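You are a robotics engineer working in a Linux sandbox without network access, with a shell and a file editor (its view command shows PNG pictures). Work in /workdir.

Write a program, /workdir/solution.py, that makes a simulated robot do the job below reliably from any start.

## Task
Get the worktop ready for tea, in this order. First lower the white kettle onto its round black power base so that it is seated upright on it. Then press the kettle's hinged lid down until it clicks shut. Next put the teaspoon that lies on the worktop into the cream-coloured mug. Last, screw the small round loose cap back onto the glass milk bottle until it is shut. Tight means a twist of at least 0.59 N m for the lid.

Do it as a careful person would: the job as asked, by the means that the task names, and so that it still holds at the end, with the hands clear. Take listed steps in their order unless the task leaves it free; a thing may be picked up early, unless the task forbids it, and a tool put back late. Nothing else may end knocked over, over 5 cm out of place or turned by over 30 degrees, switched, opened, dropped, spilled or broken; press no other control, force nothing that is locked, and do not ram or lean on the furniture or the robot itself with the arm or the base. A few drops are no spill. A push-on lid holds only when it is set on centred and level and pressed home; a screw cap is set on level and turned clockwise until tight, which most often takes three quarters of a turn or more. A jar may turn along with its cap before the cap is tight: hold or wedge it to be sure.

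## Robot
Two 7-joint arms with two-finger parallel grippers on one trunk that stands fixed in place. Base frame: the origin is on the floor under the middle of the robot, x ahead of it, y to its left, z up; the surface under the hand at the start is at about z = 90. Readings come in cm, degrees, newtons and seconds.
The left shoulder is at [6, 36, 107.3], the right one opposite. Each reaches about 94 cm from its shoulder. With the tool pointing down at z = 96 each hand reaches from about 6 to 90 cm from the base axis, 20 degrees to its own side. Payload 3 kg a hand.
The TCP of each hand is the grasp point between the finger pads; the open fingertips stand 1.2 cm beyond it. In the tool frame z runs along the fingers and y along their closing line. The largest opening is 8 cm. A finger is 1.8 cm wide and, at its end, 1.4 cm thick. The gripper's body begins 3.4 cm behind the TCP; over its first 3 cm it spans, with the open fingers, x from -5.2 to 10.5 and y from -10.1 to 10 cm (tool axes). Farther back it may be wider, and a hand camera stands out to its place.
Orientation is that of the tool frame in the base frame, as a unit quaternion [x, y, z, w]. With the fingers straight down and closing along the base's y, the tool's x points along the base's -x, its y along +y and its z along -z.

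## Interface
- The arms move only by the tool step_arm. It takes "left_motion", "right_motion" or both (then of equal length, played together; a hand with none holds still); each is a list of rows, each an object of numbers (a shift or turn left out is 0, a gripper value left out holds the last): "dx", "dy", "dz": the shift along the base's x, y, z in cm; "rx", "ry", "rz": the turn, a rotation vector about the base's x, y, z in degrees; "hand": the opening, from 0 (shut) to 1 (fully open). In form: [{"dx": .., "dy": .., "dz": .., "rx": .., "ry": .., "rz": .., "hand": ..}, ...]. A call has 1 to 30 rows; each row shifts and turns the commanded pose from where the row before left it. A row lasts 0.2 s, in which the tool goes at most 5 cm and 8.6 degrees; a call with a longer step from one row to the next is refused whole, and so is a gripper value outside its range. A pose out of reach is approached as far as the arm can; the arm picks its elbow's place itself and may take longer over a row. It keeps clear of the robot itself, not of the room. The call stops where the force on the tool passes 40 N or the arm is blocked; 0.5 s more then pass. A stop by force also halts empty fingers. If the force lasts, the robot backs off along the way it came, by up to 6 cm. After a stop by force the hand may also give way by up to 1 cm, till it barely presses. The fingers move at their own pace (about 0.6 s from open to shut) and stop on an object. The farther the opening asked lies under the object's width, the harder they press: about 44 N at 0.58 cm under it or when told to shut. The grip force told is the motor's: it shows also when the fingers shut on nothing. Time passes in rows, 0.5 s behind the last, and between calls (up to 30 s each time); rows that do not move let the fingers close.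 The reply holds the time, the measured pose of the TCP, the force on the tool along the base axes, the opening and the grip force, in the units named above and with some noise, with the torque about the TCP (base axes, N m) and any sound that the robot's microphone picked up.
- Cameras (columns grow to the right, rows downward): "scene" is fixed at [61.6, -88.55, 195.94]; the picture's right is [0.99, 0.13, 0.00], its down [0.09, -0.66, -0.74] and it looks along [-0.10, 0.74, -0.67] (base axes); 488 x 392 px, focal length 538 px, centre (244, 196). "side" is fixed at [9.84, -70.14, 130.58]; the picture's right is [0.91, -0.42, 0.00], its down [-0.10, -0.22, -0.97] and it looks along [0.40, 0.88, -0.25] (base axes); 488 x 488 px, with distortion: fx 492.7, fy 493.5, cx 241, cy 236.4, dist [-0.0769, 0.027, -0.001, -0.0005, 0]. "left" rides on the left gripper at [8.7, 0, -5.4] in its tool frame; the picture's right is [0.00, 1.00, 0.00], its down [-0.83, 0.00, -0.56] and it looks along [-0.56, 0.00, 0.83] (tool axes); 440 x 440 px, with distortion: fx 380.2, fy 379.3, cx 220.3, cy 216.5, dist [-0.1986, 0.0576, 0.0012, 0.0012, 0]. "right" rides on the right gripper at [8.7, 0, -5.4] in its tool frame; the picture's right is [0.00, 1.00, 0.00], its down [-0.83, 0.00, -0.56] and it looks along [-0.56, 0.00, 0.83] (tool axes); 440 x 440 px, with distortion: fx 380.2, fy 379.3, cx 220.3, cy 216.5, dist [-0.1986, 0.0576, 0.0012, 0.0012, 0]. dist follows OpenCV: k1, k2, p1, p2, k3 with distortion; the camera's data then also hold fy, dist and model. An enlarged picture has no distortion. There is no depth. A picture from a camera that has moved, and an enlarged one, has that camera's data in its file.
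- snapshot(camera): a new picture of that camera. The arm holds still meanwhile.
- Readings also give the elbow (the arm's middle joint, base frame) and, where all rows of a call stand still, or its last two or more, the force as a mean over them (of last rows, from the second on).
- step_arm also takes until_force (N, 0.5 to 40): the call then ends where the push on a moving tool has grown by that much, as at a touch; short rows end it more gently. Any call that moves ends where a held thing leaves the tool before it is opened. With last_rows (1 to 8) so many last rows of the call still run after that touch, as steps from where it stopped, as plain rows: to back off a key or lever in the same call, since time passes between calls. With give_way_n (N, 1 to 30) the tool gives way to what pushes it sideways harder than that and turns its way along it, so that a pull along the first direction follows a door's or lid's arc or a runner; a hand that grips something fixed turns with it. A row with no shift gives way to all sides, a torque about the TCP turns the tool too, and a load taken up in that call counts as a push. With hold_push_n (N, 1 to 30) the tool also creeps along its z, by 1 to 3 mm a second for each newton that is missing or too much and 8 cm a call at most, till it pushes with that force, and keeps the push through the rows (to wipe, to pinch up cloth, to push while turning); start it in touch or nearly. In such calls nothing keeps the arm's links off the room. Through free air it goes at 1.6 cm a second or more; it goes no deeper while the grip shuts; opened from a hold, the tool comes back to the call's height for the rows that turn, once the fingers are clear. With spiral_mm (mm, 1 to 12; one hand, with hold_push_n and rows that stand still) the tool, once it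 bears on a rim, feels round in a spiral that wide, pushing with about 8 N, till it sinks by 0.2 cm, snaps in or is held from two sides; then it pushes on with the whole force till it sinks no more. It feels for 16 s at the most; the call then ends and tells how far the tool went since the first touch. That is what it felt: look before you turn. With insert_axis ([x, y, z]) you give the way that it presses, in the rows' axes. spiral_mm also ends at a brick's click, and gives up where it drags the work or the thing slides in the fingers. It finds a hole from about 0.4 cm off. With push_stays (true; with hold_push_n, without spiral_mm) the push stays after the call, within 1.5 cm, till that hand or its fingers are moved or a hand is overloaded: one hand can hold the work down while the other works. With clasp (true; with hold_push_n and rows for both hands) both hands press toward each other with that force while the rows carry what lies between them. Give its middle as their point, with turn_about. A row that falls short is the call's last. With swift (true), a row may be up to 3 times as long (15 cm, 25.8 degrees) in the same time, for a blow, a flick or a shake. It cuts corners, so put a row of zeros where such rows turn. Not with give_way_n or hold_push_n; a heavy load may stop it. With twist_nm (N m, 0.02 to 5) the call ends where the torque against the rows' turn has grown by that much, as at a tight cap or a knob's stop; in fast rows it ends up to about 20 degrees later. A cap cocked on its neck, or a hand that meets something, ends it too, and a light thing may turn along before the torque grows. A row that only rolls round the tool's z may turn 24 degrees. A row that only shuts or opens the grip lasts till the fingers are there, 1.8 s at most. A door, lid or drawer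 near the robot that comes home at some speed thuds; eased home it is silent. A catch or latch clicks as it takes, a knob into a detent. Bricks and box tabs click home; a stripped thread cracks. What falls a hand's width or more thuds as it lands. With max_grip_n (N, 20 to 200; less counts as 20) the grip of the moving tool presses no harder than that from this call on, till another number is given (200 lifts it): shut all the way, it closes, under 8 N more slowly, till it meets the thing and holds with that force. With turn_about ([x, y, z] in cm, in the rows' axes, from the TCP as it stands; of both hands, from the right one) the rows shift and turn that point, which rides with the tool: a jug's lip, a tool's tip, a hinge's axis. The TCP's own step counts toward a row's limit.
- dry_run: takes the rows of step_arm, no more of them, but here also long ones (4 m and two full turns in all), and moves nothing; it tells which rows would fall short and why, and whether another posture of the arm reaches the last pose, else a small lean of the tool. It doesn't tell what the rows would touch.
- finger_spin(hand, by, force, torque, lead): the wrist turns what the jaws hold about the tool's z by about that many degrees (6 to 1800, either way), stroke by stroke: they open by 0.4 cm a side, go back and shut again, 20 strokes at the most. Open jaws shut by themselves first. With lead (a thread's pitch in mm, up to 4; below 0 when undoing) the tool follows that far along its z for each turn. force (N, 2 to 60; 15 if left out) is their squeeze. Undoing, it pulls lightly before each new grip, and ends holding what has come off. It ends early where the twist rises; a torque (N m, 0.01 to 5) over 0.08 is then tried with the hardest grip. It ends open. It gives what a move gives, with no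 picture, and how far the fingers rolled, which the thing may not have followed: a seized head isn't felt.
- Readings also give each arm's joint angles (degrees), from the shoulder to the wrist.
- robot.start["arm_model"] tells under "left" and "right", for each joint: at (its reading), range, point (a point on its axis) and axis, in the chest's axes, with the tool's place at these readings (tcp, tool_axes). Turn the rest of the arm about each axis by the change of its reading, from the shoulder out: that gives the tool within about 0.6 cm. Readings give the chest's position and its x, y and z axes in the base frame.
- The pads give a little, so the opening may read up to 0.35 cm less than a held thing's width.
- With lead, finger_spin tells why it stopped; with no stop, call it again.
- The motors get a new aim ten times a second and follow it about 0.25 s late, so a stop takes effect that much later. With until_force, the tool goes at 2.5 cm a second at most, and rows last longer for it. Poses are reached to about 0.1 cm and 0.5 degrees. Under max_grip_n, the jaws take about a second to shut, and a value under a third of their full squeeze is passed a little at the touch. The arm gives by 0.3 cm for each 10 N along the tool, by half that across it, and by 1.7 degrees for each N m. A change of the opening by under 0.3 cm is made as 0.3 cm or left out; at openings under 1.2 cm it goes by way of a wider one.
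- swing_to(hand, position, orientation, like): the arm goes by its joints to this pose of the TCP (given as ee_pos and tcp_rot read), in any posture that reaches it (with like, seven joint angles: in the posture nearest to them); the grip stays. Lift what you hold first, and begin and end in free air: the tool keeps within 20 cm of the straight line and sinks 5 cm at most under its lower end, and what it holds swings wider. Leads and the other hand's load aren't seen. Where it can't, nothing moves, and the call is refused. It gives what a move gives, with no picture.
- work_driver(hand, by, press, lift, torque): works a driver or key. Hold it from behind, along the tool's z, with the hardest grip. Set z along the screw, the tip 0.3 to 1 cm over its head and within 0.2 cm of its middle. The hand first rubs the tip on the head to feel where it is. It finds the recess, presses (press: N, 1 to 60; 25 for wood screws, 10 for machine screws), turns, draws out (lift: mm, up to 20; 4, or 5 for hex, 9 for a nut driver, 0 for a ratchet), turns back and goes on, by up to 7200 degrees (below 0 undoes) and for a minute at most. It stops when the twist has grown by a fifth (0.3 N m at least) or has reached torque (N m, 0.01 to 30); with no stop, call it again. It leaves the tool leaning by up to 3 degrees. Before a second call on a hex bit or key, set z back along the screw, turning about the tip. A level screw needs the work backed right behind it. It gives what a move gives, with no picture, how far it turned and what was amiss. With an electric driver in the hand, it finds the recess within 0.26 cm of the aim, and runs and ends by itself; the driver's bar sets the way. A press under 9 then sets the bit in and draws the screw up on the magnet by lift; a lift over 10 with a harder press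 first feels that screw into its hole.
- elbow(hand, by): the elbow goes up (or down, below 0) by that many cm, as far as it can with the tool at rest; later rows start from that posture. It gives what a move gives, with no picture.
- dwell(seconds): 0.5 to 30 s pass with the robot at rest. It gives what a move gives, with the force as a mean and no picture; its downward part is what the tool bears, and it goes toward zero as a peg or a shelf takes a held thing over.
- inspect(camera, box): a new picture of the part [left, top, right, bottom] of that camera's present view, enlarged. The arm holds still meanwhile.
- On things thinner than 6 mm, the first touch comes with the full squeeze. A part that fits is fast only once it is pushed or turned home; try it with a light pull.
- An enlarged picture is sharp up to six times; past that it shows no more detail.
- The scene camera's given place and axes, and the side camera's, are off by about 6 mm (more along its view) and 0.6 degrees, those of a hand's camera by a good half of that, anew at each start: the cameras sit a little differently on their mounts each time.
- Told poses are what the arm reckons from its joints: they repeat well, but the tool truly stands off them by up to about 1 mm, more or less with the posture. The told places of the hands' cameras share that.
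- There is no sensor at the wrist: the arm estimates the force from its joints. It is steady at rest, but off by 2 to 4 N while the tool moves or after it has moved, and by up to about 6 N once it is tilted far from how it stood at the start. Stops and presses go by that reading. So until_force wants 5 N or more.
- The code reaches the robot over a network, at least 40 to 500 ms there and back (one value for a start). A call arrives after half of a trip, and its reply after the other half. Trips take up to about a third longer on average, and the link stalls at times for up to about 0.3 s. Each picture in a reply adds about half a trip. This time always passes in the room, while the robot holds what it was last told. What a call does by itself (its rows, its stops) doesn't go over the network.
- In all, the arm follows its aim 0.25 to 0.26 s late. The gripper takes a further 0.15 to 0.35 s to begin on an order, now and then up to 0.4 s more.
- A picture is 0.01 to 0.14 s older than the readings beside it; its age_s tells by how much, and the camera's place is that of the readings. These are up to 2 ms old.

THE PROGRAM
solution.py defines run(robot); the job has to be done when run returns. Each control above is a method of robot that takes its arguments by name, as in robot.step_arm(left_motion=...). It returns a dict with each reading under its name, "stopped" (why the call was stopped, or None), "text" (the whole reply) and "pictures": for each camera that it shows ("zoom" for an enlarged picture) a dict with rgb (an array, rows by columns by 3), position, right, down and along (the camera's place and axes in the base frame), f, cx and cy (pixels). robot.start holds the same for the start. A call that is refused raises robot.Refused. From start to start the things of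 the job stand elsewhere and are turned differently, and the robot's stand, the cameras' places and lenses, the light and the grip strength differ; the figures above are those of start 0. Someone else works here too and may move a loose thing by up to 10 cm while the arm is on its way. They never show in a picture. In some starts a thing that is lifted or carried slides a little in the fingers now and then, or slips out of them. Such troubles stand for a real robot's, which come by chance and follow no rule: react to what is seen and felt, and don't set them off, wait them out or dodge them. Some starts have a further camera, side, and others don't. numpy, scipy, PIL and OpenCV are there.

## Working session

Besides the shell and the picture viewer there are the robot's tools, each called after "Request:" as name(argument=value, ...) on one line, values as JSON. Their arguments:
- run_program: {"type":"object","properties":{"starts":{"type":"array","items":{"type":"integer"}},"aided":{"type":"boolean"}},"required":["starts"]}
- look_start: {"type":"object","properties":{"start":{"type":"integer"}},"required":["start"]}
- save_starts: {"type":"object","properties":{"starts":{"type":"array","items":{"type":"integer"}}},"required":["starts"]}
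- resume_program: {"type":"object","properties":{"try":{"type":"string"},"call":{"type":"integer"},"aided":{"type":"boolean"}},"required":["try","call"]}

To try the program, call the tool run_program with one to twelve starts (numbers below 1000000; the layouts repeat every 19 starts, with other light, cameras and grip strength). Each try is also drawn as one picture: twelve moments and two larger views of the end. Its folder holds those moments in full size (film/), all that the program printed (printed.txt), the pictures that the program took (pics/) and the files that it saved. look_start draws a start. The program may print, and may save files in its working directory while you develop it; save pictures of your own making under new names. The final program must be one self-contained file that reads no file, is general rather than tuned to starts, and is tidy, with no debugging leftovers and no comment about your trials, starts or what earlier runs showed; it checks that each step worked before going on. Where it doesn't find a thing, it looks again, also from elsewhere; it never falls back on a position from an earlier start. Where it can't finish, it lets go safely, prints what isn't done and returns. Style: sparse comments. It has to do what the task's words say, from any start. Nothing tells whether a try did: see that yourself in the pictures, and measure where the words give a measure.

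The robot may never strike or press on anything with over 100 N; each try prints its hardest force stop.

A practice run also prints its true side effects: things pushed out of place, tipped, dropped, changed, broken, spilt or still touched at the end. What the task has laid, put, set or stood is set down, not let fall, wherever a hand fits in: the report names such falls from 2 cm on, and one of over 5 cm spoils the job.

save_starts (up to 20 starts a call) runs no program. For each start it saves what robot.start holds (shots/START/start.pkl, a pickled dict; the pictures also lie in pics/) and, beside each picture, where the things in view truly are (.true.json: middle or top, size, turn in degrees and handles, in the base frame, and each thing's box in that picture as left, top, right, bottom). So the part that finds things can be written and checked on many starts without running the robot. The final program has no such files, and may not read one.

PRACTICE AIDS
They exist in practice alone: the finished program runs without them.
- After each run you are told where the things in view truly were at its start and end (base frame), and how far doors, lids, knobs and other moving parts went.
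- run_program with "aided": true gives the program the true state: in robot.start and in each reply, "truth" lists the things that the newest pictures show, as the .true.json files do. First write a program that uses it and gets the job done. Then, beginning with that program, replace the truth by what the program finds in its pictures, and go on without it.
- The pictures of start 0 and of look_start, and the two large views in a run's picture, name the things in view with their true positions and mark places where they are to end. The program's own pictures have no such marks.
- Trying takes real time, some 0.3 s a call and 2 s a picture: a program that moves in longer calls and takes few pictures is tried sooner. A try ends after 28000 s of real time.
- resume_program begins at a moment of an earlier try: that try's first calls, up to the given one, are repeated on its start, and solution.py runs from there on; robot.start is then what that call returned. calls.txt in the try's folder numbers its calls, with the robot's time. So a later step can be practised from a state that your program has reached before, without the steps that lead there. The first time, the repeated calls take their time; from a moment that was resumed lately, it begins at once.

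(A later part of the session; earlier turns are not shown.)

```bash
cd /workdir; cat src/a_head.py src/b_arm.py src/c_rig.py
```

```text
"""Tea things: seat the kettle, shut its lid, put the teaspoon in the mug, cap the milk bottle.

Lengths are in cm, angles in degrees, forces in N. Poses are 4 x 4 matrices in the robot's base
frame, and most helpers take whole batches of them.
"""
import itertools
from collections import namedtuple
from contextlib import contextmanager, suppress

import cv2
import numpy as np
from numpy.linalg import inv
from scipy import ndimage
from scipy.spatial import KDTree
from scipy.spatial.transform import Rotation

TOP = 90.0
AHEAD, LEFT, UP = np.eye(3)
HANDS = ("left", "right")
RNG = np.random.default_rng(1)


class Trouble(Exception):
    """A step did not go as planned."""


# ---------------------------------------------------------------- geometry

def norm(v):
    return np.sqrt(np.einsum("...i,...i", v, v))


def unit(v):
    v = np.asarray(v, float)
    return v / np.maximum(norm(v), 1e-9)[..., None]


def xyz(x, y, z):
    return np.stack(np.broadcast_arrays(x, y, z), -1).astype(float)


def heading(angle):
    return xyz(np.cos(np.radians(angle)), np.sin(np.radians(angle)), 0)


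def bearing(v):
    return np.degrees(np.arctan2(v[..., 1], v[..., 0]))


def wrap(angle):
    return (angle + 180.0) % 360.0 - 180.0


def level(v, z=0.0):
    return xyz(v[..., 0], v[..., 1], z)


def spin(vector):
    """Rotation matrix of a rotation vector."""
    angle = np.radians(norm(vector))[..., None, None]
    cross = np.cross(np.eye(3), unit(vector)[..., None, :])
    return np.eye(3) + np.sin(angle) * cross + (1 - np.cos(angle)) * (cross @ cross)


def turn(axis, angle):
    return spin(np.asarray(angle, float)[..., None] * axis)


def turn_between(a, b):
    """Rotation vector that takes the orientation of pose a to that of pose b."""
    m = b[..., :3, :3] @ np.swapaxes(a[..., :3, :3], -1, -2)
    sine = xyz(m[..., 2, 1] - m[..., 1, 2], m[..., 0, 2] - m[..., 2, 0], m[..., 1, 0] - m[..., 0, 1])
    return unit(sine) * np.degrees(np.arctan2(norm(sine), np.einsum("...ii", m) - 1))[..., None]


def frame(position=(0, 0, 0), axes=np.eye(3)):
    T = np.zeros(np.broadcast_shapes(np.shape(position)[:-1], axes.shape[:-2]) + (4, 4))
    T[..., :3, :3], T[..., :3, 3], T[..., 3, 3] = axes, position, 1
    return T


def upright(position, yaw=0.0):
    return frame(position, turn(UP, yaw))


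def place(T):
    return T[..., :3, 3]


def yaw_of(T):
    return bearing(T[..., :3, 0])


def apply(T, points):
    """Points (..., n, 3) or one point, taken out of the frames T."""
    points = np.asarray(points, float)
    moved = points @ np.swapaxes(T[..., :3, :3], -1, -2)
    return moved + (place(T) if points.ndim == 1 else place(T)[..., None, :])


def shifted(T, by):
    return frame(place(T) + by, T[..., :3, :3])


def lifted(T, height):
    return shifted(T, xyz(0, 0, height))


def backed(T, distance):
    return shifted(T, -np.asarray(distance)[..., None] * T[..., :3, 2])


def tool_pose(position, azimuth, lean=0.0, roll=0.0):
    """Fingers lean from straight down toward the azimuth; at roll 0 the camera is on the underside."""
    return frame(position, turn(UP, azimuth) @ turn(LEFT, 180 - np.asarray(lean)) @ turn(UP, roll))


def blend(a, b, count):
    """Poses (..., count, 4, 4) on the straight way from a, which is left out, to b."""
    part = np.arange(1, count + 1)[:, None] / count
    return frame(place(a)[..., None, :] + part * (place(b) - place(a))[..., None, :],
                 spin(part * turn_between(a, b)[..., None, :]) @ a[..., None, :3, :3])


def chain(first, *legs):
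    """A path from the first pose through legs (pose, count of steps)."""
    parts = [first[..., None, :, :]]
    for goal, count in legs:
        parts.append(blend(parts[-1][..., -1, :, :], goal, count))
    batch = np.broadcast_shapes(*(part.shape[:-3] for part in parts))
    return np.concatenate([np.broadcast_to(part, batch + part.shape[-3:]) for part in parts], -3)


def resample(path, step, angle, ease=0):
    """Poses along a path, at most step and angle apart, with some slower ones at either end."""
    shifts, turns = np.diff(place(path), axis=0), turn_between(path[:-1], path[1:])
    marks = np.r_[0, np.cumsum(np.maximum(norm(shifts) / step, norm(turns) / angle) + 1e-6)]
    rows = np.arange(int(np.ceil(marks[-1])) + ease)
    speed = np.minimum(np.minimum(rows + 1, len(rows) - rows), ease + 1)
    at = np.interp(np.cumsum(speed) / speed.sum() * marks[-1], marks, np.arange(len(marks)))
    leg = np.minimum(at.astype(int), len(shifts) - 1)
    part = (at - leg)[:, None]
    return frame(place(path)[leg] + part * shifts[leg], spin(part * turns[leg]) @ path[leg, :3, :3])


def spacing(a, b):
    """Distances between all points of a and all points of b."""
    square = (a * a).sum(-1)[..., None] + (b * b).sum(-1)[..., None, :] - 2 * a @ np.swapaxes(b, -1, -2)
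    return np.sqrt(np.maximum(square, 0))


def polyline(corners, step):
    """Evenly spread points along a line through the corners; further columns are interpolated too."""
    corners = np.array(corners, float)
    marks = np.r_[0, np.cumsum(norm(np.diff(corners[:, :3], axis=0)))]
    at = np.linspace(0, marks[-1], int(marks[-1] / step) + 2)
    return np.stack([np.interp(at, marks, column) for column in corners.T], -1)


def draw(low, high, count):
    return RNG.uniform(low, high, count)


# ---------------------------------------------------------------- the arms

# Balls (joint, x, y, z, radius) that cover the right arm at zero readings, from its shoulder.
LINK_BALLS = np.array([
    (1, 0, -7.5, 0, 6.0), (1, 0, -2, -6, 6.5), (1, 0, 0, -14, 6.5), (1, 0, 0, -24, 8.0),
    (2, 0, 7.5, 0, 6.0), (2, 0, 3, 6, 6.5), (2, 0, 0, 13, 6.2), (2, 0, 0, 19, 6.2),
    (3, 1, 1, 25, 6.2), (3, 5, 3.5, 29, 6.0), (3, 8.2, 6, 31.6, 5.8),
    (4, 8.2, -6, 31.6, 5.8), (4, 8.2, 0, 31.6, 5.8), (4, 4, -3.5, 35, 6.0), (4, 0.3, -0.5, 40, 6.2),
    (5, 0, 0.5, 47, 6.2), (5, 0, 5, 52, 4.8), (5, 0, 7.7, 57, 3.8), (5, 0, 8.7, 62.5, 4.0),
    (5, 0, 8.2, 70, 5.2), (5, 0, 3, 70, 5.5),
    (6, 0, -1, 70, 5.2), (6, -8.8, 0, 66, 5.0), (6, -7.5, 0, 71, 5.4), (7, -8.8, 0, 77, 4.8)], float)
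# Balls (x, y, z, radius) in the tool frame: hand body, wrist buttons, camera and its mount.
HAND_BALLS = np.array(
    [(0, y, -5.6, 2.2) for y in np.linspace(-8.2, 8.2, 7)]
    + [(0, y, -8.0, 3.0) for y in np.linspace(-7.6, 7.6, 5)]
    + [(0, 6.2, -12.2, 3.0), (0, -6.2, -12.2, 3.0), (9.0, 0, -5.8, 2.0), (6.0, 0, -7.8, 1.4)]
    + [(-4.0, y, z, 1.5) for y in (-1.0, 1.0) for z in (-5.6, -7.6)], float)
LINKS, BODY = len(LINK_BALLS), len(LINK_BALLS) + len(HAND_BALLS)
REST = np.array([0.0, -32.0, 0.0, 105.0, 0.0, 100.0, 0.0])


def finger_balls(opening):
    return np.array([(0, s * (opening / 2 + y), z, r) for s in (-1, 1)
                     for y, z, r in ((0.7, 0.3, 1.0), (1.2, -2.0, 1.4))], float)


class Arm:
    """Kinematics of one arm, for many postures at once."""

    def __init__(self, model, chest, mirrored):
        self.low, self.high = np.array(model["range"], float).T
        self.axes = unit(model["axis"])
        self.points = np.array(model["point"], float) + chest
        self.shoulder = self.points[0].copy()
        tcp = frame(np.array(model["tcp"]) + chest, Rotation.from_matrix(np.array(model["tool_axes"]).T).as_matrix())
        links = self.links(-np.array(model["at"], float)[None])[0]
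        self.axes = np.einsum("jab,jb->ja", links[:, :3, :3], self.axes)
        self.points = np.array([apply(T, p) for T, p in zip(links, self.points)])
        self.tcp = links[6] @ tcp
        self.ball_link = LINK_BALLS[:, 0].astype(int) - 1
        self.ball_place = LINK_BALLS[:, 1:4] * [1, -1 if mirrored else 1, 1] + self.shoulder
        stock = RNG.uniform(np.maximum(self.low + 8, -150), np.minimum(self.high - 8, 195), (100000, 7))
        poses = np.concatenate([self.pose(part) for part in np.split(stock, 20)])
        useful = (np.abs(place(poses)[:, 2] - TOP - 25) < 35) & (place(poses)[:, 0] > -10) & (poses[:, 2, 2] < 0.4)
        self.stock, self.index = stock[useful], KDTree(np.c_[place(poses), 20 * poses[:, :3, 2]][useful])

    def links(self, q):
        K = np.cross(np.eye(3), self.axes[:, None, :])
        twist = frame(-(K @ self.points[..., None])[..., 0], K)
        twist[:, 3, 3] = 0
        a = np.radians(q)[..., None, None]
        T = np.eye(4) + np.sin(a) * twist + (1 - np.cos(a)) * (twist @ twist)
        for j in range(1, 7):
            T[:, j] = T[:, j - 1] @ T[:, j]
        return T

    def pose(self, q):
        return self.links(np.reshape(q, (-1, 7)))[:, 6].reshape(np.shape(q)[:-1] + (4, 4)) @ self.tcp

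    def solve(self, goals, q, rounds=30, damping=0.05):
        """Damped least squares from the postures q; gives the postures and which of them arrived."""
        q, busy = np.array(q, float), np.arange(len(q))
        for _ in range(rounds):
            links = self.links(q[busy])
            tool = links[:, 6] @ self.tcp
            miss = np.c_[(place(goals[busy]) - place(tool)) / 30, np.radians(turn_between(tool, goals[busy]))]
            far = norm(miss) > 1.5e-3
            busy, links, tool, miss = busy[far], links[far], tool[far], miss[far]
            if not len(busy):
                break
            axes = (links[..., :3, :3] @ self.axes[..., None])[..., 0]
            points = (links[..., :3, :3] @ self.points[..., None])[..., 0] + place(links)
            Jt = np.concatenate([np.cross(axes, place(tool)[:, None] - points) / 30, axes], -1)
            miss *= np.minimum(1, 0.6 / norm(miss))[:, None]
            step = Jt @ np.linalg.solve(Jt.transpose(0, 2, 1) @ Jt + damping ** 2 * np.eye(6), miss[..., None])
            q[busy] = np.clip(q[busy] + np.degrees(step[..., 0]), self.low, self.high)
        return q, ~np.isin(np.arange(len(q)), busy)

    def seeds(self, goals):
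        """For each goal, one of the stored postures that bring the tool near it."""
        near = self.index.query(np.c_[place(goals), 20 * goals[:, :3, 2]], 12)[1]
        q = self.stock[near[np.arange(len(goals)), RNG.integers(0, 12, len(goals))]]
        poses, middle = self.pose(q), (self.low[6] + self.high[6]) / 2
        roll = bearing((inv(poses) @ goals)[:, :3, 0]) * np.sign(self.axes[6] @ self.tcp[:3, 2])
        q[:, 6] = np.clip(middle + wrap(q[:, 6] + roll - middle), self.low[6], self.high[6])
        return q

    def slack(self, q):
        return np.minimum(q - self.low, self.high - q).min(-1)

    def balls(self, q, riding):
        """Centres (posture, ball, xyz) and radii of the links' balls, then of those riding on the tool."""
        links = self.links(q)
        own = links[:, self.ball_link]
        centres = (own[..., :3, :3] @ self.ball_place[..., None])[..., 0] + place(own)
        return (np.concatenate([centres, apply(links[:, 6] @ self.tcp, riding[:, :3])], 1),
                np.r_[LINK_BALLS[:, 4], riding[:, 3]])


# ---------------------------------------------------------------- obstacles and path planning

class Solid:
    """Boxes (three ranges), upright cylinders (x, y, radius, low, high) and balls (x, y, z, radius)."""

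    def __init__(self, boxes=(), cylinders=(), balls=()):
        self.boxes = np.array(boxes, float).reshape(-1, 3, 2)
        self.cylinders = np.array(cylinders, float).reshape(-1, 5)
        self.balls = np.array(balls, float).reshape(-1, 4)
        hoops = [np.c_[[x, y, z] + (r - 1) * heading(np.arange(0, 360, 25)), np.ones(15)]
                 for x, y, r, low, high in self.cylinders for z in np.arange(low + 1, high, 3.0)]
        self.shell = np.vstack(hoops + [self.balls])
        corners = np.vstack([self.boxes[..., 0], self.boxes[..., 1], self.shell[:, :3] - self.shell[:, 3:] - 3,
                             self.shell[:, :3] + self.shell[:, 3:] + 3])
        self.bounds = corners.min(0) - 12, corners.max(0) + 12

    def distance(self, points):
        """Distance of points from the surface, negative inside; only near ones are told exactly."""
        result = np.full(points.shape[:-1], 20.0)
        near = ((points > self.bounds[0]) & (points < self.bounds[1])).all(-1)
        points, best = points[near], result[near]
        for box in self.boxes:
            out = np.abs(points - box.mean(1)) - (box[:, 1] - box[:, 0]) / 2
            best = np.minimum(best, norm(np.maximum(out, 0)) + np.minimum(out.max(-1, initial=-99), 0))
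        for x, y, radius, low, high in self.cylinders:
            side = np.hypot(points[:, 0] - x, points[:, 1] - y) - radius
            end = np.abs(points[:, 2] - (low + high) / 2) - (high - low) / 2
            best = np.minimum(best, np.hypot(side.clip(0), end.clip(0)) + np.minimum(np.maximum(side, end), 0))
        if len(self.balls):
            best = np.minimum(best, (spacing(points, self.balls[:, :3]) - self.balls[:, 3]).min(-1))
        result[near] = best
        return result


def distance_to(placed, points):
    """Distance of points from the nearest of some solids, each given as (pose, solid)."""
    return np.min([solid.distance(apply(inv(pose), points)) for pose, solid in placed], 0)


Plan = namedtuple("Plan", "index posture score")
Task = namedtuple("Task", "solid poses")


class Space:
    """The room that one arm, its hand and a small load have among the obstacles and over the worktop."""

    def __init__(self, arm, posture, obstacles, worktop, opening, load=()):
        self.arm, self.posture, self.obstacles, self.worktop = arm, posture, obstacles, worktop
        self.riding = np.vstack([HAND_BALLS, finger_balls(opening), np.reshape(load, (-1, 4))])

    def gaps(self, centres, radii, body, task):
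        """Least gap of balls; at a task only the first so many keep off the worktop and its thing.

        Gaps to these two count for more, as their places are known best."""
        least = (distance_to(self.obstacles, centres) - radii).min(-1)
        if task is not None:
            centres, radii = centres[..., :body, :], radii[:body]
            least = np.minimum(least, 2.5 * (task.solid.distance(apply(inv(task.poses), centres)) - radii).min(-1) + 0.5)
        return np.minimum(least, 1.5 * (distance_to([self.worktop], centres) - radii).min(-1))

    def clearance(self, q, task=None):
        """Least gap for each posture; the arm's links count with an extra margin."""
        centres, radii = self.arm.balls(q.reshape(-1, 7), self.riding)
        padded = radii + (np.arange(len(radii)) < LINKS)
        least = self.gaps(centres[:, 4:].reshape(q.shape[:-1] + (-1, 3)), padded[4:], BODY - 4, task)
        for near, far, margin in ((slice(0, 8), slice(19, None), 1.5), (slice(8, 19), slice(LINKS, None), -1.0)):
            own = spacing(centres[:, near], centres[:, far]) - radii[near, None] - radii[far]
            least = np.minimum(least, own.min((1, 2)).reshape(least.shape) - margin)
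        return least

    def passable(self, paths, task, need=0.4):
        """The numbers of the paths along which the hand alone has room."""
        index = np.flatnonzero(norm(place(paths) - self.arm.shoulder).max(1) < 100)
        for step in RNG.permutation(paths.shape[1]):
            here = task and Task(task.solid, np.broadcast_to(task.poses, paths.shape)[index, step])
            centres = apply(paths[index, step], self.riding[:, :3])
            index = index[self.gaps(centres, self.riding[:, 3], len(HAND_BALLS), here) > need]
        return index

    def sift(self, paths, task=None, merit=0.0, tries=600, need=0.4, thrift=0.004):
        """Ranks the tool paths (path, step) that the arm can follow, each with a posture to start in.

        A task gives the solid that is handled and its pose at every step. Thrift favours postures near the present one."""
        index = self.passable(paths, task, need)
        if not len(index):
            return []
        index = np.resize(RNG.permutation(index), tries)
        q = self.arm.seeds(paths[index, 0])
        q[::4] = self.posture + RNG.normal(0, 12, q[::4].shape)
        q, fine = self.arm.solve(paths[index, 0], q)
        index, track, stride = index[fine], q[fine, None], np.zeros(fine.sum())
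        for step in range(1, paths.shape[1]):
            q, fine = self.arm.solve(paths[index, step], track[:, -1], rounds=7, damping=0.02)
            stride = np.maximum(stride, np.abs(q - track[:, -1]).max(1, initial=0))
            fine &= stride < 28
            index, track, stride = index[fine], np.concatenate([track, q[:, None]], 1)[fine], stride[fine]
        if not len(index):
            return []
        gap = self.clearance(track, task and Task(task.solid, np.broadcast_to(task.poses, paths.shape)[index]))
        slack = self.arm.slack(track).min(1)
        score = (np.minimum(gap.min(1), 3) + 0.3 * np.minimum(gap, 4).mean(1) + 0.12 * np.minimum(slack, 18)
                 - 0.05 * stride + np.broadcast_to(merit, len(paths))[index]
                 - thrift * norm(track[:, 0] - self.posture) - 0.003 * norm(track[:, 0, :5] - REST[:5]))
        return [Plan(index[i], track[i, 0], score[i]) for i in np.argsort(-score) if gap[i].min() > need and slack[i] > 4]

    def route(self, goal, margin=2.5, rounds=700):
        """Postures that lead to the goal by straight joint moves (bidirectional RRT), or None."""
        start = self.posture
        ends = self.clearance(np.array([start, goal])) - 0.15

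        def free(a, b):
            q = np.linspace(a, b, int(np.abs(b - a).max() / 2.0) + 2)
            need = np.minimum(ends[0] + 0.08 * norm(q - start), ends[1] + 0.08 * norm(q - goal))
            return (self.clearance(q) >= np.minimum(need, margin)).all()

        def grow(tree, target):
            nodes, parents = tree
            i = int(np.argmin(norm(np.array(nodes) - target)))
            way = target - nodes[i]
            new = nodes[i] + way * min(1.0, RNG.uniform(15, 70) / max(norm(way), 1e-6))
            if not free(nodes[i], new):
                return None
            nodes.append(new)
            parents.append(i)
            return new

        def branch(tree):
            i, out = len(tree[0]) - 1, []
            while i >= 0:
                out.append(tree[0][i])
                i = tree[1][i]
            return out

        if free(start, goal):
            return [start, goal]
        trees = [([start], [-1]), ([goal], [-1])]
        for k in range(rounds):
            target = start + RNG.uniform() * (goal - start) + RNG.normal(0, 30 + 0.1 * k, 7)
            reached = new = grow(trees[k % 2], np.clip(target, self.arm.low + 4, self.arm.high - 4))
            while reached is not None:
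                reached = grow(trees[1 - k % 2], new)
                if reached is not None and norm(reached - new) < 1e-6:
                    return self.shorten(branch(trees[0])[::-1] + branch(trees[1])[1:], free)
        return None

    @staticmethod
    def shorten(path, free):
        for _ in range(30):
            if len(path) < 3:
                break
            i, j = np.sort(RNG.choice(len(path) - 1, 2, replace=False))
            a, b = (path[k] + RNG.uniform() * (path[k + 1] - path[k]) for k in (i, j))
            if free(a, b):
                path = path[:i + 1] + [a, b] + path[j + 1:]
        out, i = [path[0]], 0
        while i < len(path) - 1:
            i = next(j for j in range(len(path) - 1, i, -1) if j == i + 1 or free(path[i], path[j]))
            out.append(path[i])
        return out


# ---------------------------------------------------------------- the robot

def partner(hand):
    return HANDS[1 - HANDS.index(hand)]


class Rig:
    """The robot's controls, in poses and postures."""

    def __init__(self, robot):
        self.robot, self.read, self.sounds = robot, dict(robot.start), []
        self.arms, self.mounts = {}, {}
        for hand in HANDS:
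            data = self.read["pictures"][hand]
            self.arms[hand] = Arm(self.read["arm_model"][hand], np.array(self.read["chest position"]), hand == "left")
            self.mounts[hand] = true_mount(data, inv(self.pose(hand)) @ camera_pose(data), self.opening(hand))

    def call(self, name, **arguments):
        try:
            reply = getattr(self.robot, name)(**arguments)
        except self.robot.Refused as refusal:
            raise Trouble(f"{name} was refused: {refusal}") from refusal
        self.read.update(reply)
        self.sounds.append(str(reply.get("heard", "")))
        return reply

    def pose(self, hand):
        return frame(self.read[hand + "_ee_pos"], Rotation.from_quat(self.read[hand + "_tcp_rot"]).as_matrix())

    def joints(self, hand):
        return np.array(self.read[hand + "_joint angles"], float)

    def opening(self, hand):
        return self.read[hand + "_gripper_width"]

    def snapshot(self, hand):
        self.call("dwell", seconds=0.5)
        tool = self.pose(hand)
        picture = Picture(self.call("snapshot", camera=hand)["pictures"][hand], tool @ self.mounts[hand])
        for side in (-1, 1):
            picture.blank(apply(tool, (FINGER_HULL + [0, self.opening(hand) / 2, 0]) * [1, side, 1]))
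        return picture

    def rows(self, hand, rows, **options):
        return self.call("step_arm", **{hand + "_motion": rows}, **options)

    def grip(self, hand, opening, limit=200):
        self.rows(hand, [{"hand": float(np.clip(opening / 8, 0, 1))}, {}, {}], max_grip_n=limit)
        return self.opening(hand)

    def glide(self, hand, path, step=3.0, angle=7.0, ease=0, **options):
        """Takes the tool along a path of poses; tells why it was stopped, if it was."""
        def rows_for(poses, slow):
            return np.concatenate([poses[:1], resample(poses, step, angle, slow)])

        path = rows_for(np.concatenate([self.pose(hand)[None], path.reshape(-1, 4, 4)]), 0)
        marks = np.linspace(0, len(path) - 1, -(-len(path) // (28 - ease)) + 1).astype(int)
        for a, b in itertools.pairwise(marks):
            poses = rows_for(path[a:b + 1], ease)
            changes = np.c_[np.diff(place(poses), axis=0), turn_between(poses[:-1], poses[1:])].round(4)
            rows = [dict(zip(("dx", "dy", "dz", "rx", "ry", "rz"), row)) for row in changes.tolist()]
            stopped = self.rows(hand, rows, **options)["stopped"]
            if stopped:
                return stopped
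        return None

    def move(self, hand, path, *pace, **options):
        stopped = self.glide(hand, path, *pace, **options)
        if stopped or norm(place(self.pose(hand)) - place(path.reshape(-1, 4, 4)[-1])) > 1.5:
            raise Trouble(f"the {hand} hand did not get where it should: {stopped}")

    def travel(self, hand, route):
        """Follows a route of postures in swings that each keep near their straight line."""
        arm = self.arms[hand]

        def straight(tips):
            return (norm(tips - np.linspace(tips[0], tips[-1], len(tips))).max() < 9
                    and tips[:, 2].min() > tips[[0, -1], 2].min() - 3)

        for a, b in itertools.pairwise(route):
            for count in itertools.count(int(np.abs(b - a).max() // 100) + 1):
                q = np.linspace(a, b, 8 * count + 1)
                if all(straight(place(arm.pose(q[8 * k:8 * k + 9]))) for k in range(count)):
                    break
            for stop, goal in zip(q[8::8], arm.pose(q[8::8])):
                reply = self.call("swing_to", hand=hand, position=place(goal).tolist(), like=stop.tolist(),
                                  orientation=Rotation.from_matrix(goal[:3, :3]).as_quat().tolist())
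                if reply["stopped"] or np.abs(self.joints(hand) - stop).max() > 15:
                    raise Trouble(f"the {hand} arm left its way: {reply['stopped']}")
```

```bash
cd /workdir; cat src/d_picture.py src/e_things.py src/f_find.py
```

```text
# ---------------------------------------------------------------- pictures

# Edges of a finger pad, as pairs of ends in the tool frame, with y counted from the pad's face.
PAD_EDGES = np.array([
    ((0.90, -0.045, 1.00), (0.90, 0.945, 1.02)), ((0.89, 1.003, 0.90), (0.89, 1.007, -0.51)),
    ((0.82, 0.909, -0.51), (-0.85, 0.901, -0.51)), ((-0.86, 0.888, -0.52), (-0.85, 0.092, -0.50)),
    ((-0.87, 0.060, -0.50), (-0.87, 0.048, 0.12)), ((-0.49, -0.111, 0.48), (0.01, -0.293, 0.54))])
FINGER_HULL = np.array([(x, y, z) for x in (-1.1, 1.1)
                        for y, z in ((-0.4, 1.2), (1.7, 1.2), (-0.4, -0.6), (1.3, -3), (3.2, -3))])


def sample(image, pixels):
    """Bilinear values of an image at pixels (..., 2)."""
    flat = pixels.reshape(-1, 2).astype(np.float32)
    padded = np.resize(flat, (len(flat) // 512 + 1, 512, 2))
    values = cv2.remap(image, padded, None, cv2.INTER_LINEAR, borderMode=cv2.BORDER_REPLICATE)
    return values.reshape((-1,) + image.shape[2:])[:len(flat)].reshape(pixels.shape[:-1] + image.shape[2:])


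def blur(image, sigma):
    return cv2.GaussianBlur(image, (0, 0), sigma)


def tensor(tones, sigma):
    """Squared gradients (xx, xy, yy) of an image without its soft shading, summed over the channels."""
    smooth = blur(tones, sigma) - blur(tones, 3 * sigma)
    gx, gy = (cv2.Scharr(smooth, cv2.CV_32F, *order, scale=sigma / 32) for order in ((1, 0), (0, 1)))
    return np.stack([(gx * gx).sum(-1), (gx * gy).sum(-1), (gy * gy).sum(-1)], -1)


def lattice(*steps, count=2):
    """Offsets on a regular grid; a step of zero leaves that axis out."""
    return np.array(list(itertools.product(*(np.arange(-count, count + 1) * s if s else [0.0] for s in steps))))


class Picture:
    """A picture with its camera's pose; its tones are log brightness, redness and blueness."""

    def __init__(self, data, pose):
        self.pose, self.eye = pose, place(pose)
        self.focal = np.array([data["f"], data.get("fy", data["f"])])
        self.centre = np.array([data["cx"], data["cy"]])
        self.lens = data.get("dist", [0.0] * 5)
        red, green, blue = np.log(np.moveaxis(data["rgb"], -1, 0).astype(np.float32) + 12)
        self.tones = np.stack([(red + 2 * green + blue) / 4, red - green, blue - (red + green) / 2], -1)
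        self.usable = np.pad(np.ones(np.array(red.shape) - 6, np.float32), 3)
        self.tensors = {}

    def pixels(self, points):
        local = (points - self.eye) @ self.pose[:3, :3]
        depth = np.maximum(local[..., 2], 0.01)
        x, y = local[..., 0] / depth, local[..., 1] / depth
        k1, k2, p1, p2, k3 = self.lens
        r2 = np.minimum(x * x + y * y, 1.5)
        gain = 1 + r2 * (k1 + r2 * (k2 + r2 * k3))
        bent = np.stack([x * gain + 2 * p1 * x * y + p2 * (r2 + 2 * x * x),
                         y * gain + 2 * p2 * x * y + p1 * (r2 + 2 * y * y)], -1)
        return np.clip(bent * self.focal + self.centre, -999, 1999)

    def scale(self, point):
        """Pixels to a centimetre at a point."""
        return self.focal[0] / norm(point - self.eye)

    def blank(self, corners):
        cv2.fillConvexPoly(self.usable, cv2.convexHull(self.pixels(corners).astype(np.int32)), 0)

    def colours(self, points):
        """Tones at points, and which of the points are in view."""
        pixels = self.pixels(points)
        return sample(self.tones, pixels), sample(self.usable, pixels)

    def edges(self, points, tangents, width):
        """Squared gradient across and along curves at their points, and which points are in view."""
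        sigma = min((0.9, 1.4, 2.2, 3.5, 5.5), key=lambda s: abs(s - width))
        if sigma not in self.tensors:
            self.tensors[sigma] = tensor(self.tones, sigma)
        pixels = self.pixels(points)
        u, v = np.moveaxis(unit(self.pixels(points + 0.05 * tangents) - pixels), -1, 0)
        xx, xy, yy = np.moveaxis(sample(self.tensors[sigma], pixels), -1, 0)
        along = np.maximum(xx * u * u + 2 * xy * u * v + yy * v * v, 0)
        return np.maximum(xx + yy - along, 0), along, sample(self.usable, pixels)

    def strength(self, poses, points, tangents, width):
        """How strong the edges are under curves set at each of the poses; made to be climbed."""
        across, _, seen = self.edges(apply(poses, points), tangents @ np.swapaxes(poses[..., :3, :3], -1, -2), width)
        return (np.log1p(across / 0.012 ** 2) * seen).sum(-1), seen.sum(-1)


def camera_pose(data):
    axes = np.array([data["right"], data["down"], data["along"]]).T
    return frame(data["position"], Rotation.from_matrix(axes).as_matrix())


def true_mount(data, mount, opening):
    """Where a hand's camera really sits on the tool, from the finger pads in its picture."""
    ends = PAD_EDGES + [0, opening / 2, 0]
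    ends = np.concatenate([ends, ends * [1, -1, 1]])
    lines = [polyline(pair, 0.12)[1:-1] for pair in ends]
    points = np.vstack(lines)
    tangents = np.vstack([np.tile(unit(b - a), (len(line), 1)) for (a, b), line in zip(ends, lines)])
    for step, count in ((0.13, 6), (0.06, 2), (0.03, 2), (0.012, 2)):
        offsets = lattice(step, step, 1.7 * step, 5 * step * (count == 2), count=count)
        trials = mount @ upright(offsets[:, :3], offsets[:, 3])
        total, seen = Picture(data, mount).strength(mount @ inv(trials), points, tangents, 25 * step + 0.6)
        mount = trials[np.argmax(total / (seen + 10))]
    return mount


class Chart:
    """Level sections through the room as the pictures show them, on a grid in a given frame."""

    def __init__(self, pictures, pose, x_range, y_range, density):
        self.pictures, self.pose, self.density = pictures, pose, density
        self.x, self.y = np.meshgrid(np.arange(*x_range, 1 / density), np.arange(*y_range, 1 / density))
        self.sections = {}

    def section(self, height):
        """Edge directions (as cosine and sine of twice the normal's angle) and tones, summed over the
        pictures, and the number of pictures that show each cell."""
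        if height not in self.sections:
            points = apply(self.pose, xyz(self.x, self.y, height))
            field, tones, count = 0, 0, 0
            for picture in self.pictures:
                colours, seen = picture.colours(points)
                xx, xy, yy = np.moveaxis(tensor(colours, 1.0), -1, 0)
                seen = cv2.erode(seen, np.ones((5, 5)))
                field = field + np.stack([xx - yy, 2 * xy], -1) * (seen / (xx + yy + 0.015 ** 2))[..., None]
                tones, count = tones + colours * seen[..., None], count + seen
            self.sections[height] = field, tones, count
        return self.sections[height]


# ---------------------------------------------------------------- what the things look like

ALL, NEAR, FAR = (0, 1), (1, 0), (-1, 0)


def arc(radius, z, facing=ALL, start=0, stop=360):
    """Rows (point, tangent, normal) of a level ring; it shows where the normal faces the eye."""
    radial = heading(np.arange(start, stop, np.clip(25 / radius, 5, 10)))
    return np.c_[radius * radial + z * UP, np.cross(UP, radial), facing[0] * radial + facing[1] * UP]


def stroke(corners, step=0.5):
    points = polyline(corners, step)
    return np.c_[points, unit(np.gradient(points, axis=0)), np.zeros_like(points)]


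def disc(radius, z, centre=(0, 0)):
    return np.vstack([[*centre, z] + r * radius * heading(np.arange(0, 360, step)) for r, step in ((0.5, 60), (1, 30))])


class Outline:
    """Fixed curves, and the contours of round walls (radius, z) and of tubes (x, y, z, radius)."""

    def __init__(self, curves, walls=(), tubes=()):
        self.curves = np.vstack(curves)
        self.walls = [stroke([(r, 0, z) for r, z in wall], 0.6) for wall in walls]
        self.tubes = [polyline(tube, 0.6) for tube in tubes]

    def trace(self, eye):
        """Points and tangents of the edges that an eye at this place sees."""
        points, tangents, normals = np.split(self.curves, 3, 1)
        shown = ((eye - points) * normals).sum(-1) >= 0
        parts = [(points[shown], tangents[shown])]
        for wall, side in itertools.product(self.walls, (-1, 1)):
            radius, z, slope = wall[:, 0], wall[:, 2], wall[:, 3] / wall[:, 5]
            cosine = (radius + slope * (eye[2] - z)) / norm(eye[:2])
            radial = heading(bearing(eye) + side * np.degrees(np.arccos(cosine.clip(-1, 1))))
            shown = np.abs(cosine) < 0.95
            parts.append((level(radius[:, None] * radial, z)[shown], unit(slope[:, None] * radial + UP)[shown]))
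        for tube, side in itertools.product(self.tubes, (-1, 1)):
            along, sight = unit(np.gradient(tube[:, :3], axis=0)), unit(tube[:, :3] - eye)
            across = np.cross(along, sight)
            shown = norm(across) > 0.45
            parts.append(((tube[:, :3] + side * tube[:, 3:] * unit(across))[shown], along[shown]))
        return [np.vstack(column) for column in zip(*parts)]


# A tint says how the tones of some points differ from the worktop's: weights, and the least sum.
Tint = namedtuple("Tint", "points weights least")
DARK, BLUE, RED, YELLOW = (-1, 0, 0), (0, -0.5, 1), (0, 1, 0), (0, -1.2, -1.5)

# A kind of thing, in a frame at the middle of its foot. Its key is a level curve to search for.
Kind = namedtuple("Kind", "solid outline key tint turns least")


def lid_frame(angle):
    """The kettle lid's frame, at the middle of its underside, when it stands open by the angle."""
    return frame((6.1, 0, 19.9), turn(LEFT, angle)) @ frame((-6.1, 0, 0))


def kettle_kind(lid_angle):
    handle = [(6.6, 0, 17.9), (9.8, 0, 18.1), (11.4, 0, 17.3), (12.3, 0, 15.5), (12.8, 0, 7), (11.5, 0, 4.6), (8, 0, 3.7)]
    handle = np.c_[handle, np.full(len(handle), 1.15)]
    lid = lid_frame(lid_angle)
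    plate = apply(lid, np.vstack([disc(5.0, 0.3), disc(2.0, 0.5), [KNOB - 0.8 * UP]]))
    brim = arc(5.9, 0, (0, 0), 20, 130), arc(5.9, 0, (0, 0), 230, 340)
    brim = [np.c_[apply(lid, part[:, :3]), part[:, 3:6] @ lid[:3, :3].T, part[:, 6:]] for part in brim]
    rim = [arc(6.05, 19.5, ALL, 25, 140), arc(6.05, 19.5, ALL, 220, 335)]
    switch = [(*(r * heading(-60))[:2], 2.3, 1.5) for r in (9.3, 11.3)]
    solid = Solid(cylinders=[(0, 0, 7.9, 0, 6), (0, 0, 7.4, 6, 12), (0, 0, 6.8, 12, 19.7)],
                  balls=[*polyline(handle, 1.6), *np.c_[plate, np.full(len(plate), 1.3)], *switch, (-6.8, 0, 18.6, 1.3)])
    outline = Outline(brim + rim * (lid_angle > 45) + [arc(7.8, 0, (1, 0.09)), arc(7.8, 1.3, (1, 0.09))],
                      [[(7.75, 1.5), (6.05, 19)]], [handle])
    dark = np.vstack([polyline(handle, 1.5)[1:-1, :3], apply(lid, disc(4.5, 0.3))])
    return Kind(solid, outline, arc(6.05, 19.5 + 0.4 * (lid_angle < 45)), Tint(dark, DARK, 0.55), True, 0.4)


def mug_kind(with_spoon):
    handle = [(4.2, 0, 8.0, 0.55), (6.0, 0, 8.1, 0.55), (7.1, 0, 6.8, 0.55), (7.0, 0, 4.8, 0.55), (4.2, 0, 2.3, 0.55)]
    solid = Solid(cylinders=[(0, 0, 4.0, 0, 9.6)] + [(0, 0, 5.5, 9.5, 14.5)] * with_spoon,
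                  balls=polyline(handle, 1.2) + [0, 0, 0, 0.4])
    outline = Outline([arc(3.9, 9.4), arc(3.5, 9.4), arc(3.8, 0.2, NEAR)], [[(3.9, 0.8), (3.9, 9)]], [handle])
    return Kind(solid, outline, arc(3.7, 9.5), Tint(disc(3.0, 8.5), YELLOW, 0.08), True, 0.35)


def spoon_kind():
    half = [(-7.0, 0.25, 0.2), (-6.3, 0.48, 0.2), (-3, 0.38, 0.55), (0, 0.25, 1.05), (1.9, 0.25, 1.3), (2.6, 0.75, 1.2),
            (3.4, 1.25, 1.1), (4.4, 1.45, 1.0), (5.5, 1.25, 1.0), (6.5, 0.7, 1.0), (7.0, 0.0, 1.0)]
    edges = [stroke(np.array(half) * [1, side, 1], 0.35) for side in (-1, 1)]
    solid = Solid(balls=[(x, 0, 0.7, 0.7) for x in range(-6, 3)] + [(4.5, 0, 0.7, 1.5), (6, 0, 0.7, 1.1)])
    return Kind(solid, Outline(edges), np.vstack(edges), None, True, 0.5)


def slab_kind(x, y, radius, height, weights, least):
    """A thing with a rounded oblong top, whose corners have their centres at x and y."""
    corners = np.array([(x, y, height), (-x, y, height), (-x, -y, height), (x, -y, height)])
    rim = np.vstack([corner + radius * heading(np.linspace(0, 90, 6) + 90 * k) for k, corner in enumerate(corners)])
    rim = stroke(np.vstack([rim, rim[:1]]), 1.0)
    solid = Solid([[(-x - a, x + a), (-y - b, y + b), (0, height + 0.3)] for a, b in ((radius, 0), (0, radius))],
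                  [(*corner[:2], radius, 0, height + 0.3) for corner in corners])
    return Kind(solid, Outline([rim]), rim, Tint(rim[::3, :3] * [0.92, 0.92, 1], weights, least), False, 0.3)


KNOB = np.array([-1.3, 0, 2.6])
KINDS = {
    "kettle": kettle_kind(82),
    "base": Kind(Solid(cylinders=[(0, 0, 9.1, 0, 2.4)]), Outline([arc(8.85, 2.35, FAR), arc(9.05, 0.1, NEAR)]),
                 arc(9.0, 1.5), Tint(disc(7.5, 1.8), DARK, 0.6), False, 0.45),
    "mug": mug_kind(False),
    "spoon": spoon_kind(),
    "bottle": Kind(Solid(cylinders=[(0, 0, 3.6, 0, 10), (0, 0, 3.0, 10, 14), (0, 0, 2.3, 14, 19.2)]),
                   Outline([arc(1.85, 18.7), arc(2.05, 17.3), arc(2.5, 13), arc(3.5, 0.2, NEAR)],
                           [[(3.6, 0.8), (3.6, 8), (2.6, 13), (1.85, 16.7)]]),
                   arc(1.95, 18.2), Tint(disc(1.8, 11), (0.2, -0.5, 1), 0.03), False, 0.35),
    "cap": Kind(Solid(cylinders=[(0, 0, 2.2, 0, 1.2)]), Outline([arc(2.15, 1.15, FAR), arc(2.2, 0.05, NEAR)]),
                arc(2.2, 0.7), Tint(disc(1.7, 1.2), BLUE, 0.08), False, 0.5),
    "timer": Kind(Solid(cylinders=[(0, 0, 3.3, 0, 6.2)]), Outline([arc(3.1, 5.3)]),
                  arc(3.1, 5.3), Tint(disc(2.2, 5.9), RED, 0.5), False, 0.3),
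    "basin": slab_kind(8.5, 10.2, 8.0, 14.2, BLUE, 0.5),
    "scale": slab_kind(8.9, 6.3, 2.2, 1.7, BLUE, 0.06),
}

# The room's frame lies on the worktop in the corner, with x toward the back wall and y toward the left one.
DEPTH = 72.6
FURNITURE = Solid([
    [(0, 50), (-300, 50), (-90, 200)], [(-300, 50), (0, 50), (-90, 200)],           # walls
    [(-33, 0), (-170, -55), (52, 200)], [(-29, 0), (-170, -55), (50, 200)],         # cupboard and its light
    [(-38, 0), (-170, -86), (56, 200)], [(-21, 0), (-62, 0), (58, 200)],            # its handles, shelf
    [(-10, 0), (-62, 0), (41, 200)], [(-3.5, 0), (-38.5, -34.5), (12, 21)],         # brackets, plug
    [(-22, 0), (-80, -46), (0, 17)], [(-52, 0), (-170, -110), (0, 16)]])            # crockery, draining rack
WORKTOP = Solid([[(-DEPTH - 1, 0), (-300, 0), (-90, 0.5)], [(-300, 0), (-300, 0), (-90, -8)]])
ROOM_EDGES = Outline([stroke(ends, 2.0) for ends in (
    [(-DEPTH, -105, 0), (-DEPTH, 0, 0), (-1, 0, 0)], [(-0.5, -50, 0), (-0.5, 0, 0)], [(0, -50, 0.9), (0, 0, 0.9)],
    [(0, 0, 1), (0, 0, 35)])])


# ---------------------------------------------------------------- finding things

def alignment(picture, poses, points, tangents, width):
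    """Sum of how well the picture's edges run along curves set at the poses, and the count of points in view."""
    across, along, seen = picture.edges(apply(poses, points), tangents @ np.swapaxes(poses[..., :3, :3], -1, -2), width)
    return (((across - 3 * along) / (across + 3 * along + 0.012 ** 2)).clip(-0.3) * seen).sum(-1), seen.sum(-1)


def in_sight(points, eye, placed, depth=0.5):
    """Which points are not hidden from the eye by the solids."""
    steps = np.minimum(np.r_[1:10:1.0, 10:45:1.8][:, None, None], norm(eye - points)[:, None])
    return distance_to(placed, points + steps * unit(eye - points)).min(0) > -depth


def traced(picture, outline, pose, placed):
    points, tangents = outline.trace(apply(inv(pose), picture.eye))
    shown = in_sight(apply(pose, points), picture.eye, placed) if placed else slice(None)
    return points[shown], tangents[shown]


def settle(pictures, outline, pose, placed, reach, arm=0.0):
    """Slides an outline over its level until it fits; with a lever arm it may turn as well."""
    for step in reach / 2.0 ** np.arange(1, 6):
        offsets = lattice(step, step, arm and np.degrees(step / arm))
        trials, score = pose @ upright(level(offsets), offsets[:, 2]), np.zeros(len(offsets))
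        for picture in pictures:
            total, seen = picture.strength(trials, *traced(picture, outline, pose, placed),
                                           step * picture.scale(place(pose)))
            score += total / (seen + 5) * seen.mean()
        pose = trials[np.argmax(score - 1e-6 * norm(offsets))]
    return pose


def find_room(pictures):
    """The room's frame, from the worktop's front edge, the dark strip at its back and the left wall's foot."""
    angles, backs = np.meshgrid(np.arange(-70, 70.1, 1.0), np.arange(80, 150, 0.7))
    poses = upright(TOP * UP, angles.ravel()) @ frame(xyz(backs.ravel(), 0, 0))
    y = np.arange(-50, 50, 3.0)
    score = 0
    for picture in pictures:
        score += 0.6 * alignment(picture, poses, xyz(-DEPTH - 0.3, y, 0), np.tile(LEFT, (len(y), 1)), 2.2)[0]
        (top, a), (strip, _), (wall, b) = (picture.colours(apply(poses, xyz(x, y, z)))
                                           for x, z in ((-2.5, 0), (-0.3, 0.4), (0, 2.8)))
        score += 3 * (np.clip((np.minimum(top, wall) - strip)[..., 0] / 0.5 - 0.6, 0, 1) * a * b).sum(-1)
    poses = poses[np.argmax(score)] @ frame(xyz(0, np.arange(45, 110, 0.4), 0))
    corner = stroke([(-DEPTH, 0, 0), (0, 0, 0), (0, 0, 40)], 2.0)
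    score = sum(alignment(picture, poses, corner[:, :3], corner[:, 3:6], 1.4)[0] for picture in pictures)
    return poses[np.argmax(score)]


def worktop_tone(picture, room):
    tones, seen = picture.colours(apply(room, lattice(3, 5, 0, count=11) + [-37, -56, 0]))
    tones = tones[seen > 0.9]
    if len(tones) < 6:
        return np.median(picture.tones, (0, 1))
    return np.median(tones[tones[:, 0] >= np.percentile(tones[:, 0], 30)], 0)


def tinted(pictures, tint, poses, room):
    """The share of a tint's points that show it, for each pose."""
    total, count = 0, 0
    for picture in pictures:
        tones, seen = picture.colours(apply(poses, tint.points))
        excess = (tones - worktop_tone(picture, room)) @ np.array(tint.weights, float) / tint.least
        total, count = total + (np.clip(excess - 0.5, 0, 1) * seen).sum(-1), count + seen.sum(-1)
    return total / (count + 2)


def candidates(chart, kind, count):
    """Poses at which the kind's key curve fits the chart best."""
    field, _, views = chart.section(float(kind.key[:, 2].mean().round(1)))
    flat = kind.tint is None
    best, best_yaw = np.full(views.shape, -1.0), np.zeros(views.shape)
    half = int(norm(kind.key[:, :2]).max() * chart.density) + 3
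    for yaw in np.arange(0, 360, 4 if flat else 360):
        cells = np.round(kind.key[:, :3] @ turn(UP, yaw).T * chart.density).astype(int) + half
        double = -heading(2 * (bearing(kind.key[:, 3:6]) + yaw))
        kernel = np.zeros((2 * half + 1, 2 * half + 1, 3), np.float32)
        np.add.at(kernel, (cells[:, 1], cells[:, 0]), level(double, 1) / len(cells))
        maps = [cv2.filter2D(image, -1, blur(kernel[..., k], 0.8), borderType=cv2.BORDER_CONSTANT)
                for k, image in enumerate((field[..., 0], field[..., 1], views))]
        score = (maps[0] + maps[1]) / (maps[2] + 0.6)
        best_yaw[score > best] = yaw
        best = np.maximum(best, score)
    rows, columns = np.nonzero((best == ndimage.maximum_filter(best, 9)) & (best > 0.03))
    order = np.argsort(-best[rows, columns])[:count]
    cells = rows[order], columns[order]
    return chart.pose @ upright(xyz(chart.x[cells], chart.y[cells], 0), best_yaw[cells]), best[cells]


def best_turn(pictures, kind, pose, room):
    poses = pose @ upright((0, 0, 0), np.arange(0, 360, 5.0))
    score = np.zeros(len(poses))
    for picture, (k, trial) in itertools.product(pictures, enumerate(poses)):
        edges = traced(picture, kind.outline, trial, [(trial, kind.solid)])
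        total, seen = alignment(picture, trial, *edges, 0.3 * picture.scale(place(pose)))
        score[k] += total - 0.25 * seen
    return poses[np.argmax(score + 60 * len(pictures) * tinted(pictures, kind.tint, poses, room))]


def likeness(pictures, kind, pose, room, others):
    """How surely the pictures show a thing of this kind at the pose, up to 1."""
    total, count = 0, 0
    for picture in pictures:
        edges = traced(picture, kind.outline, pose, others + [(pose, kind.solid)])
        fit, seen = alignment(picture, pose, *edges, 0.08 * picture.scale(place(pose)))
        total, count = total + fit, count + seen
    colour = 1 if kind.tint is None else min(1, 0.3 + tinted(pictures, kind.tint, pose, room))
    return colour * total / (count + 0.3 * len(kind.key))


def fit(pictures, kind, pose, others, reach):
    return settle(pictures, kind.outline, pose, others + [(pose, kind.solid)], reach, 7.0 * kind.turns)


def find(chart, kind, room, others):
    """The likeliest pose of a kind of thing on the chart, and its likeness."""
    poses, scores = candidates(chart, kind, 30)
    if not len(poses):
        return None, 0.0
    if kind.tint is not None and not kind.turns:
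        scores = scores * (0.2 + tinted(chart.pictures, kind.tint, poses, room))
    found = []
    for pose in poses[np.argsort(-scores)[:4]]:
        if kind.turns and kind.tint is not None:
            pose = best_turn(chart.pictures, kind, pose, room)
        pose = fit(chart.pictures, kind, pose, others, 0.8)
        found.append((pose, likeness(chart.pictures, kind, pose, room, others)))
    return max(found, key=lambda pair: pair[1])
```

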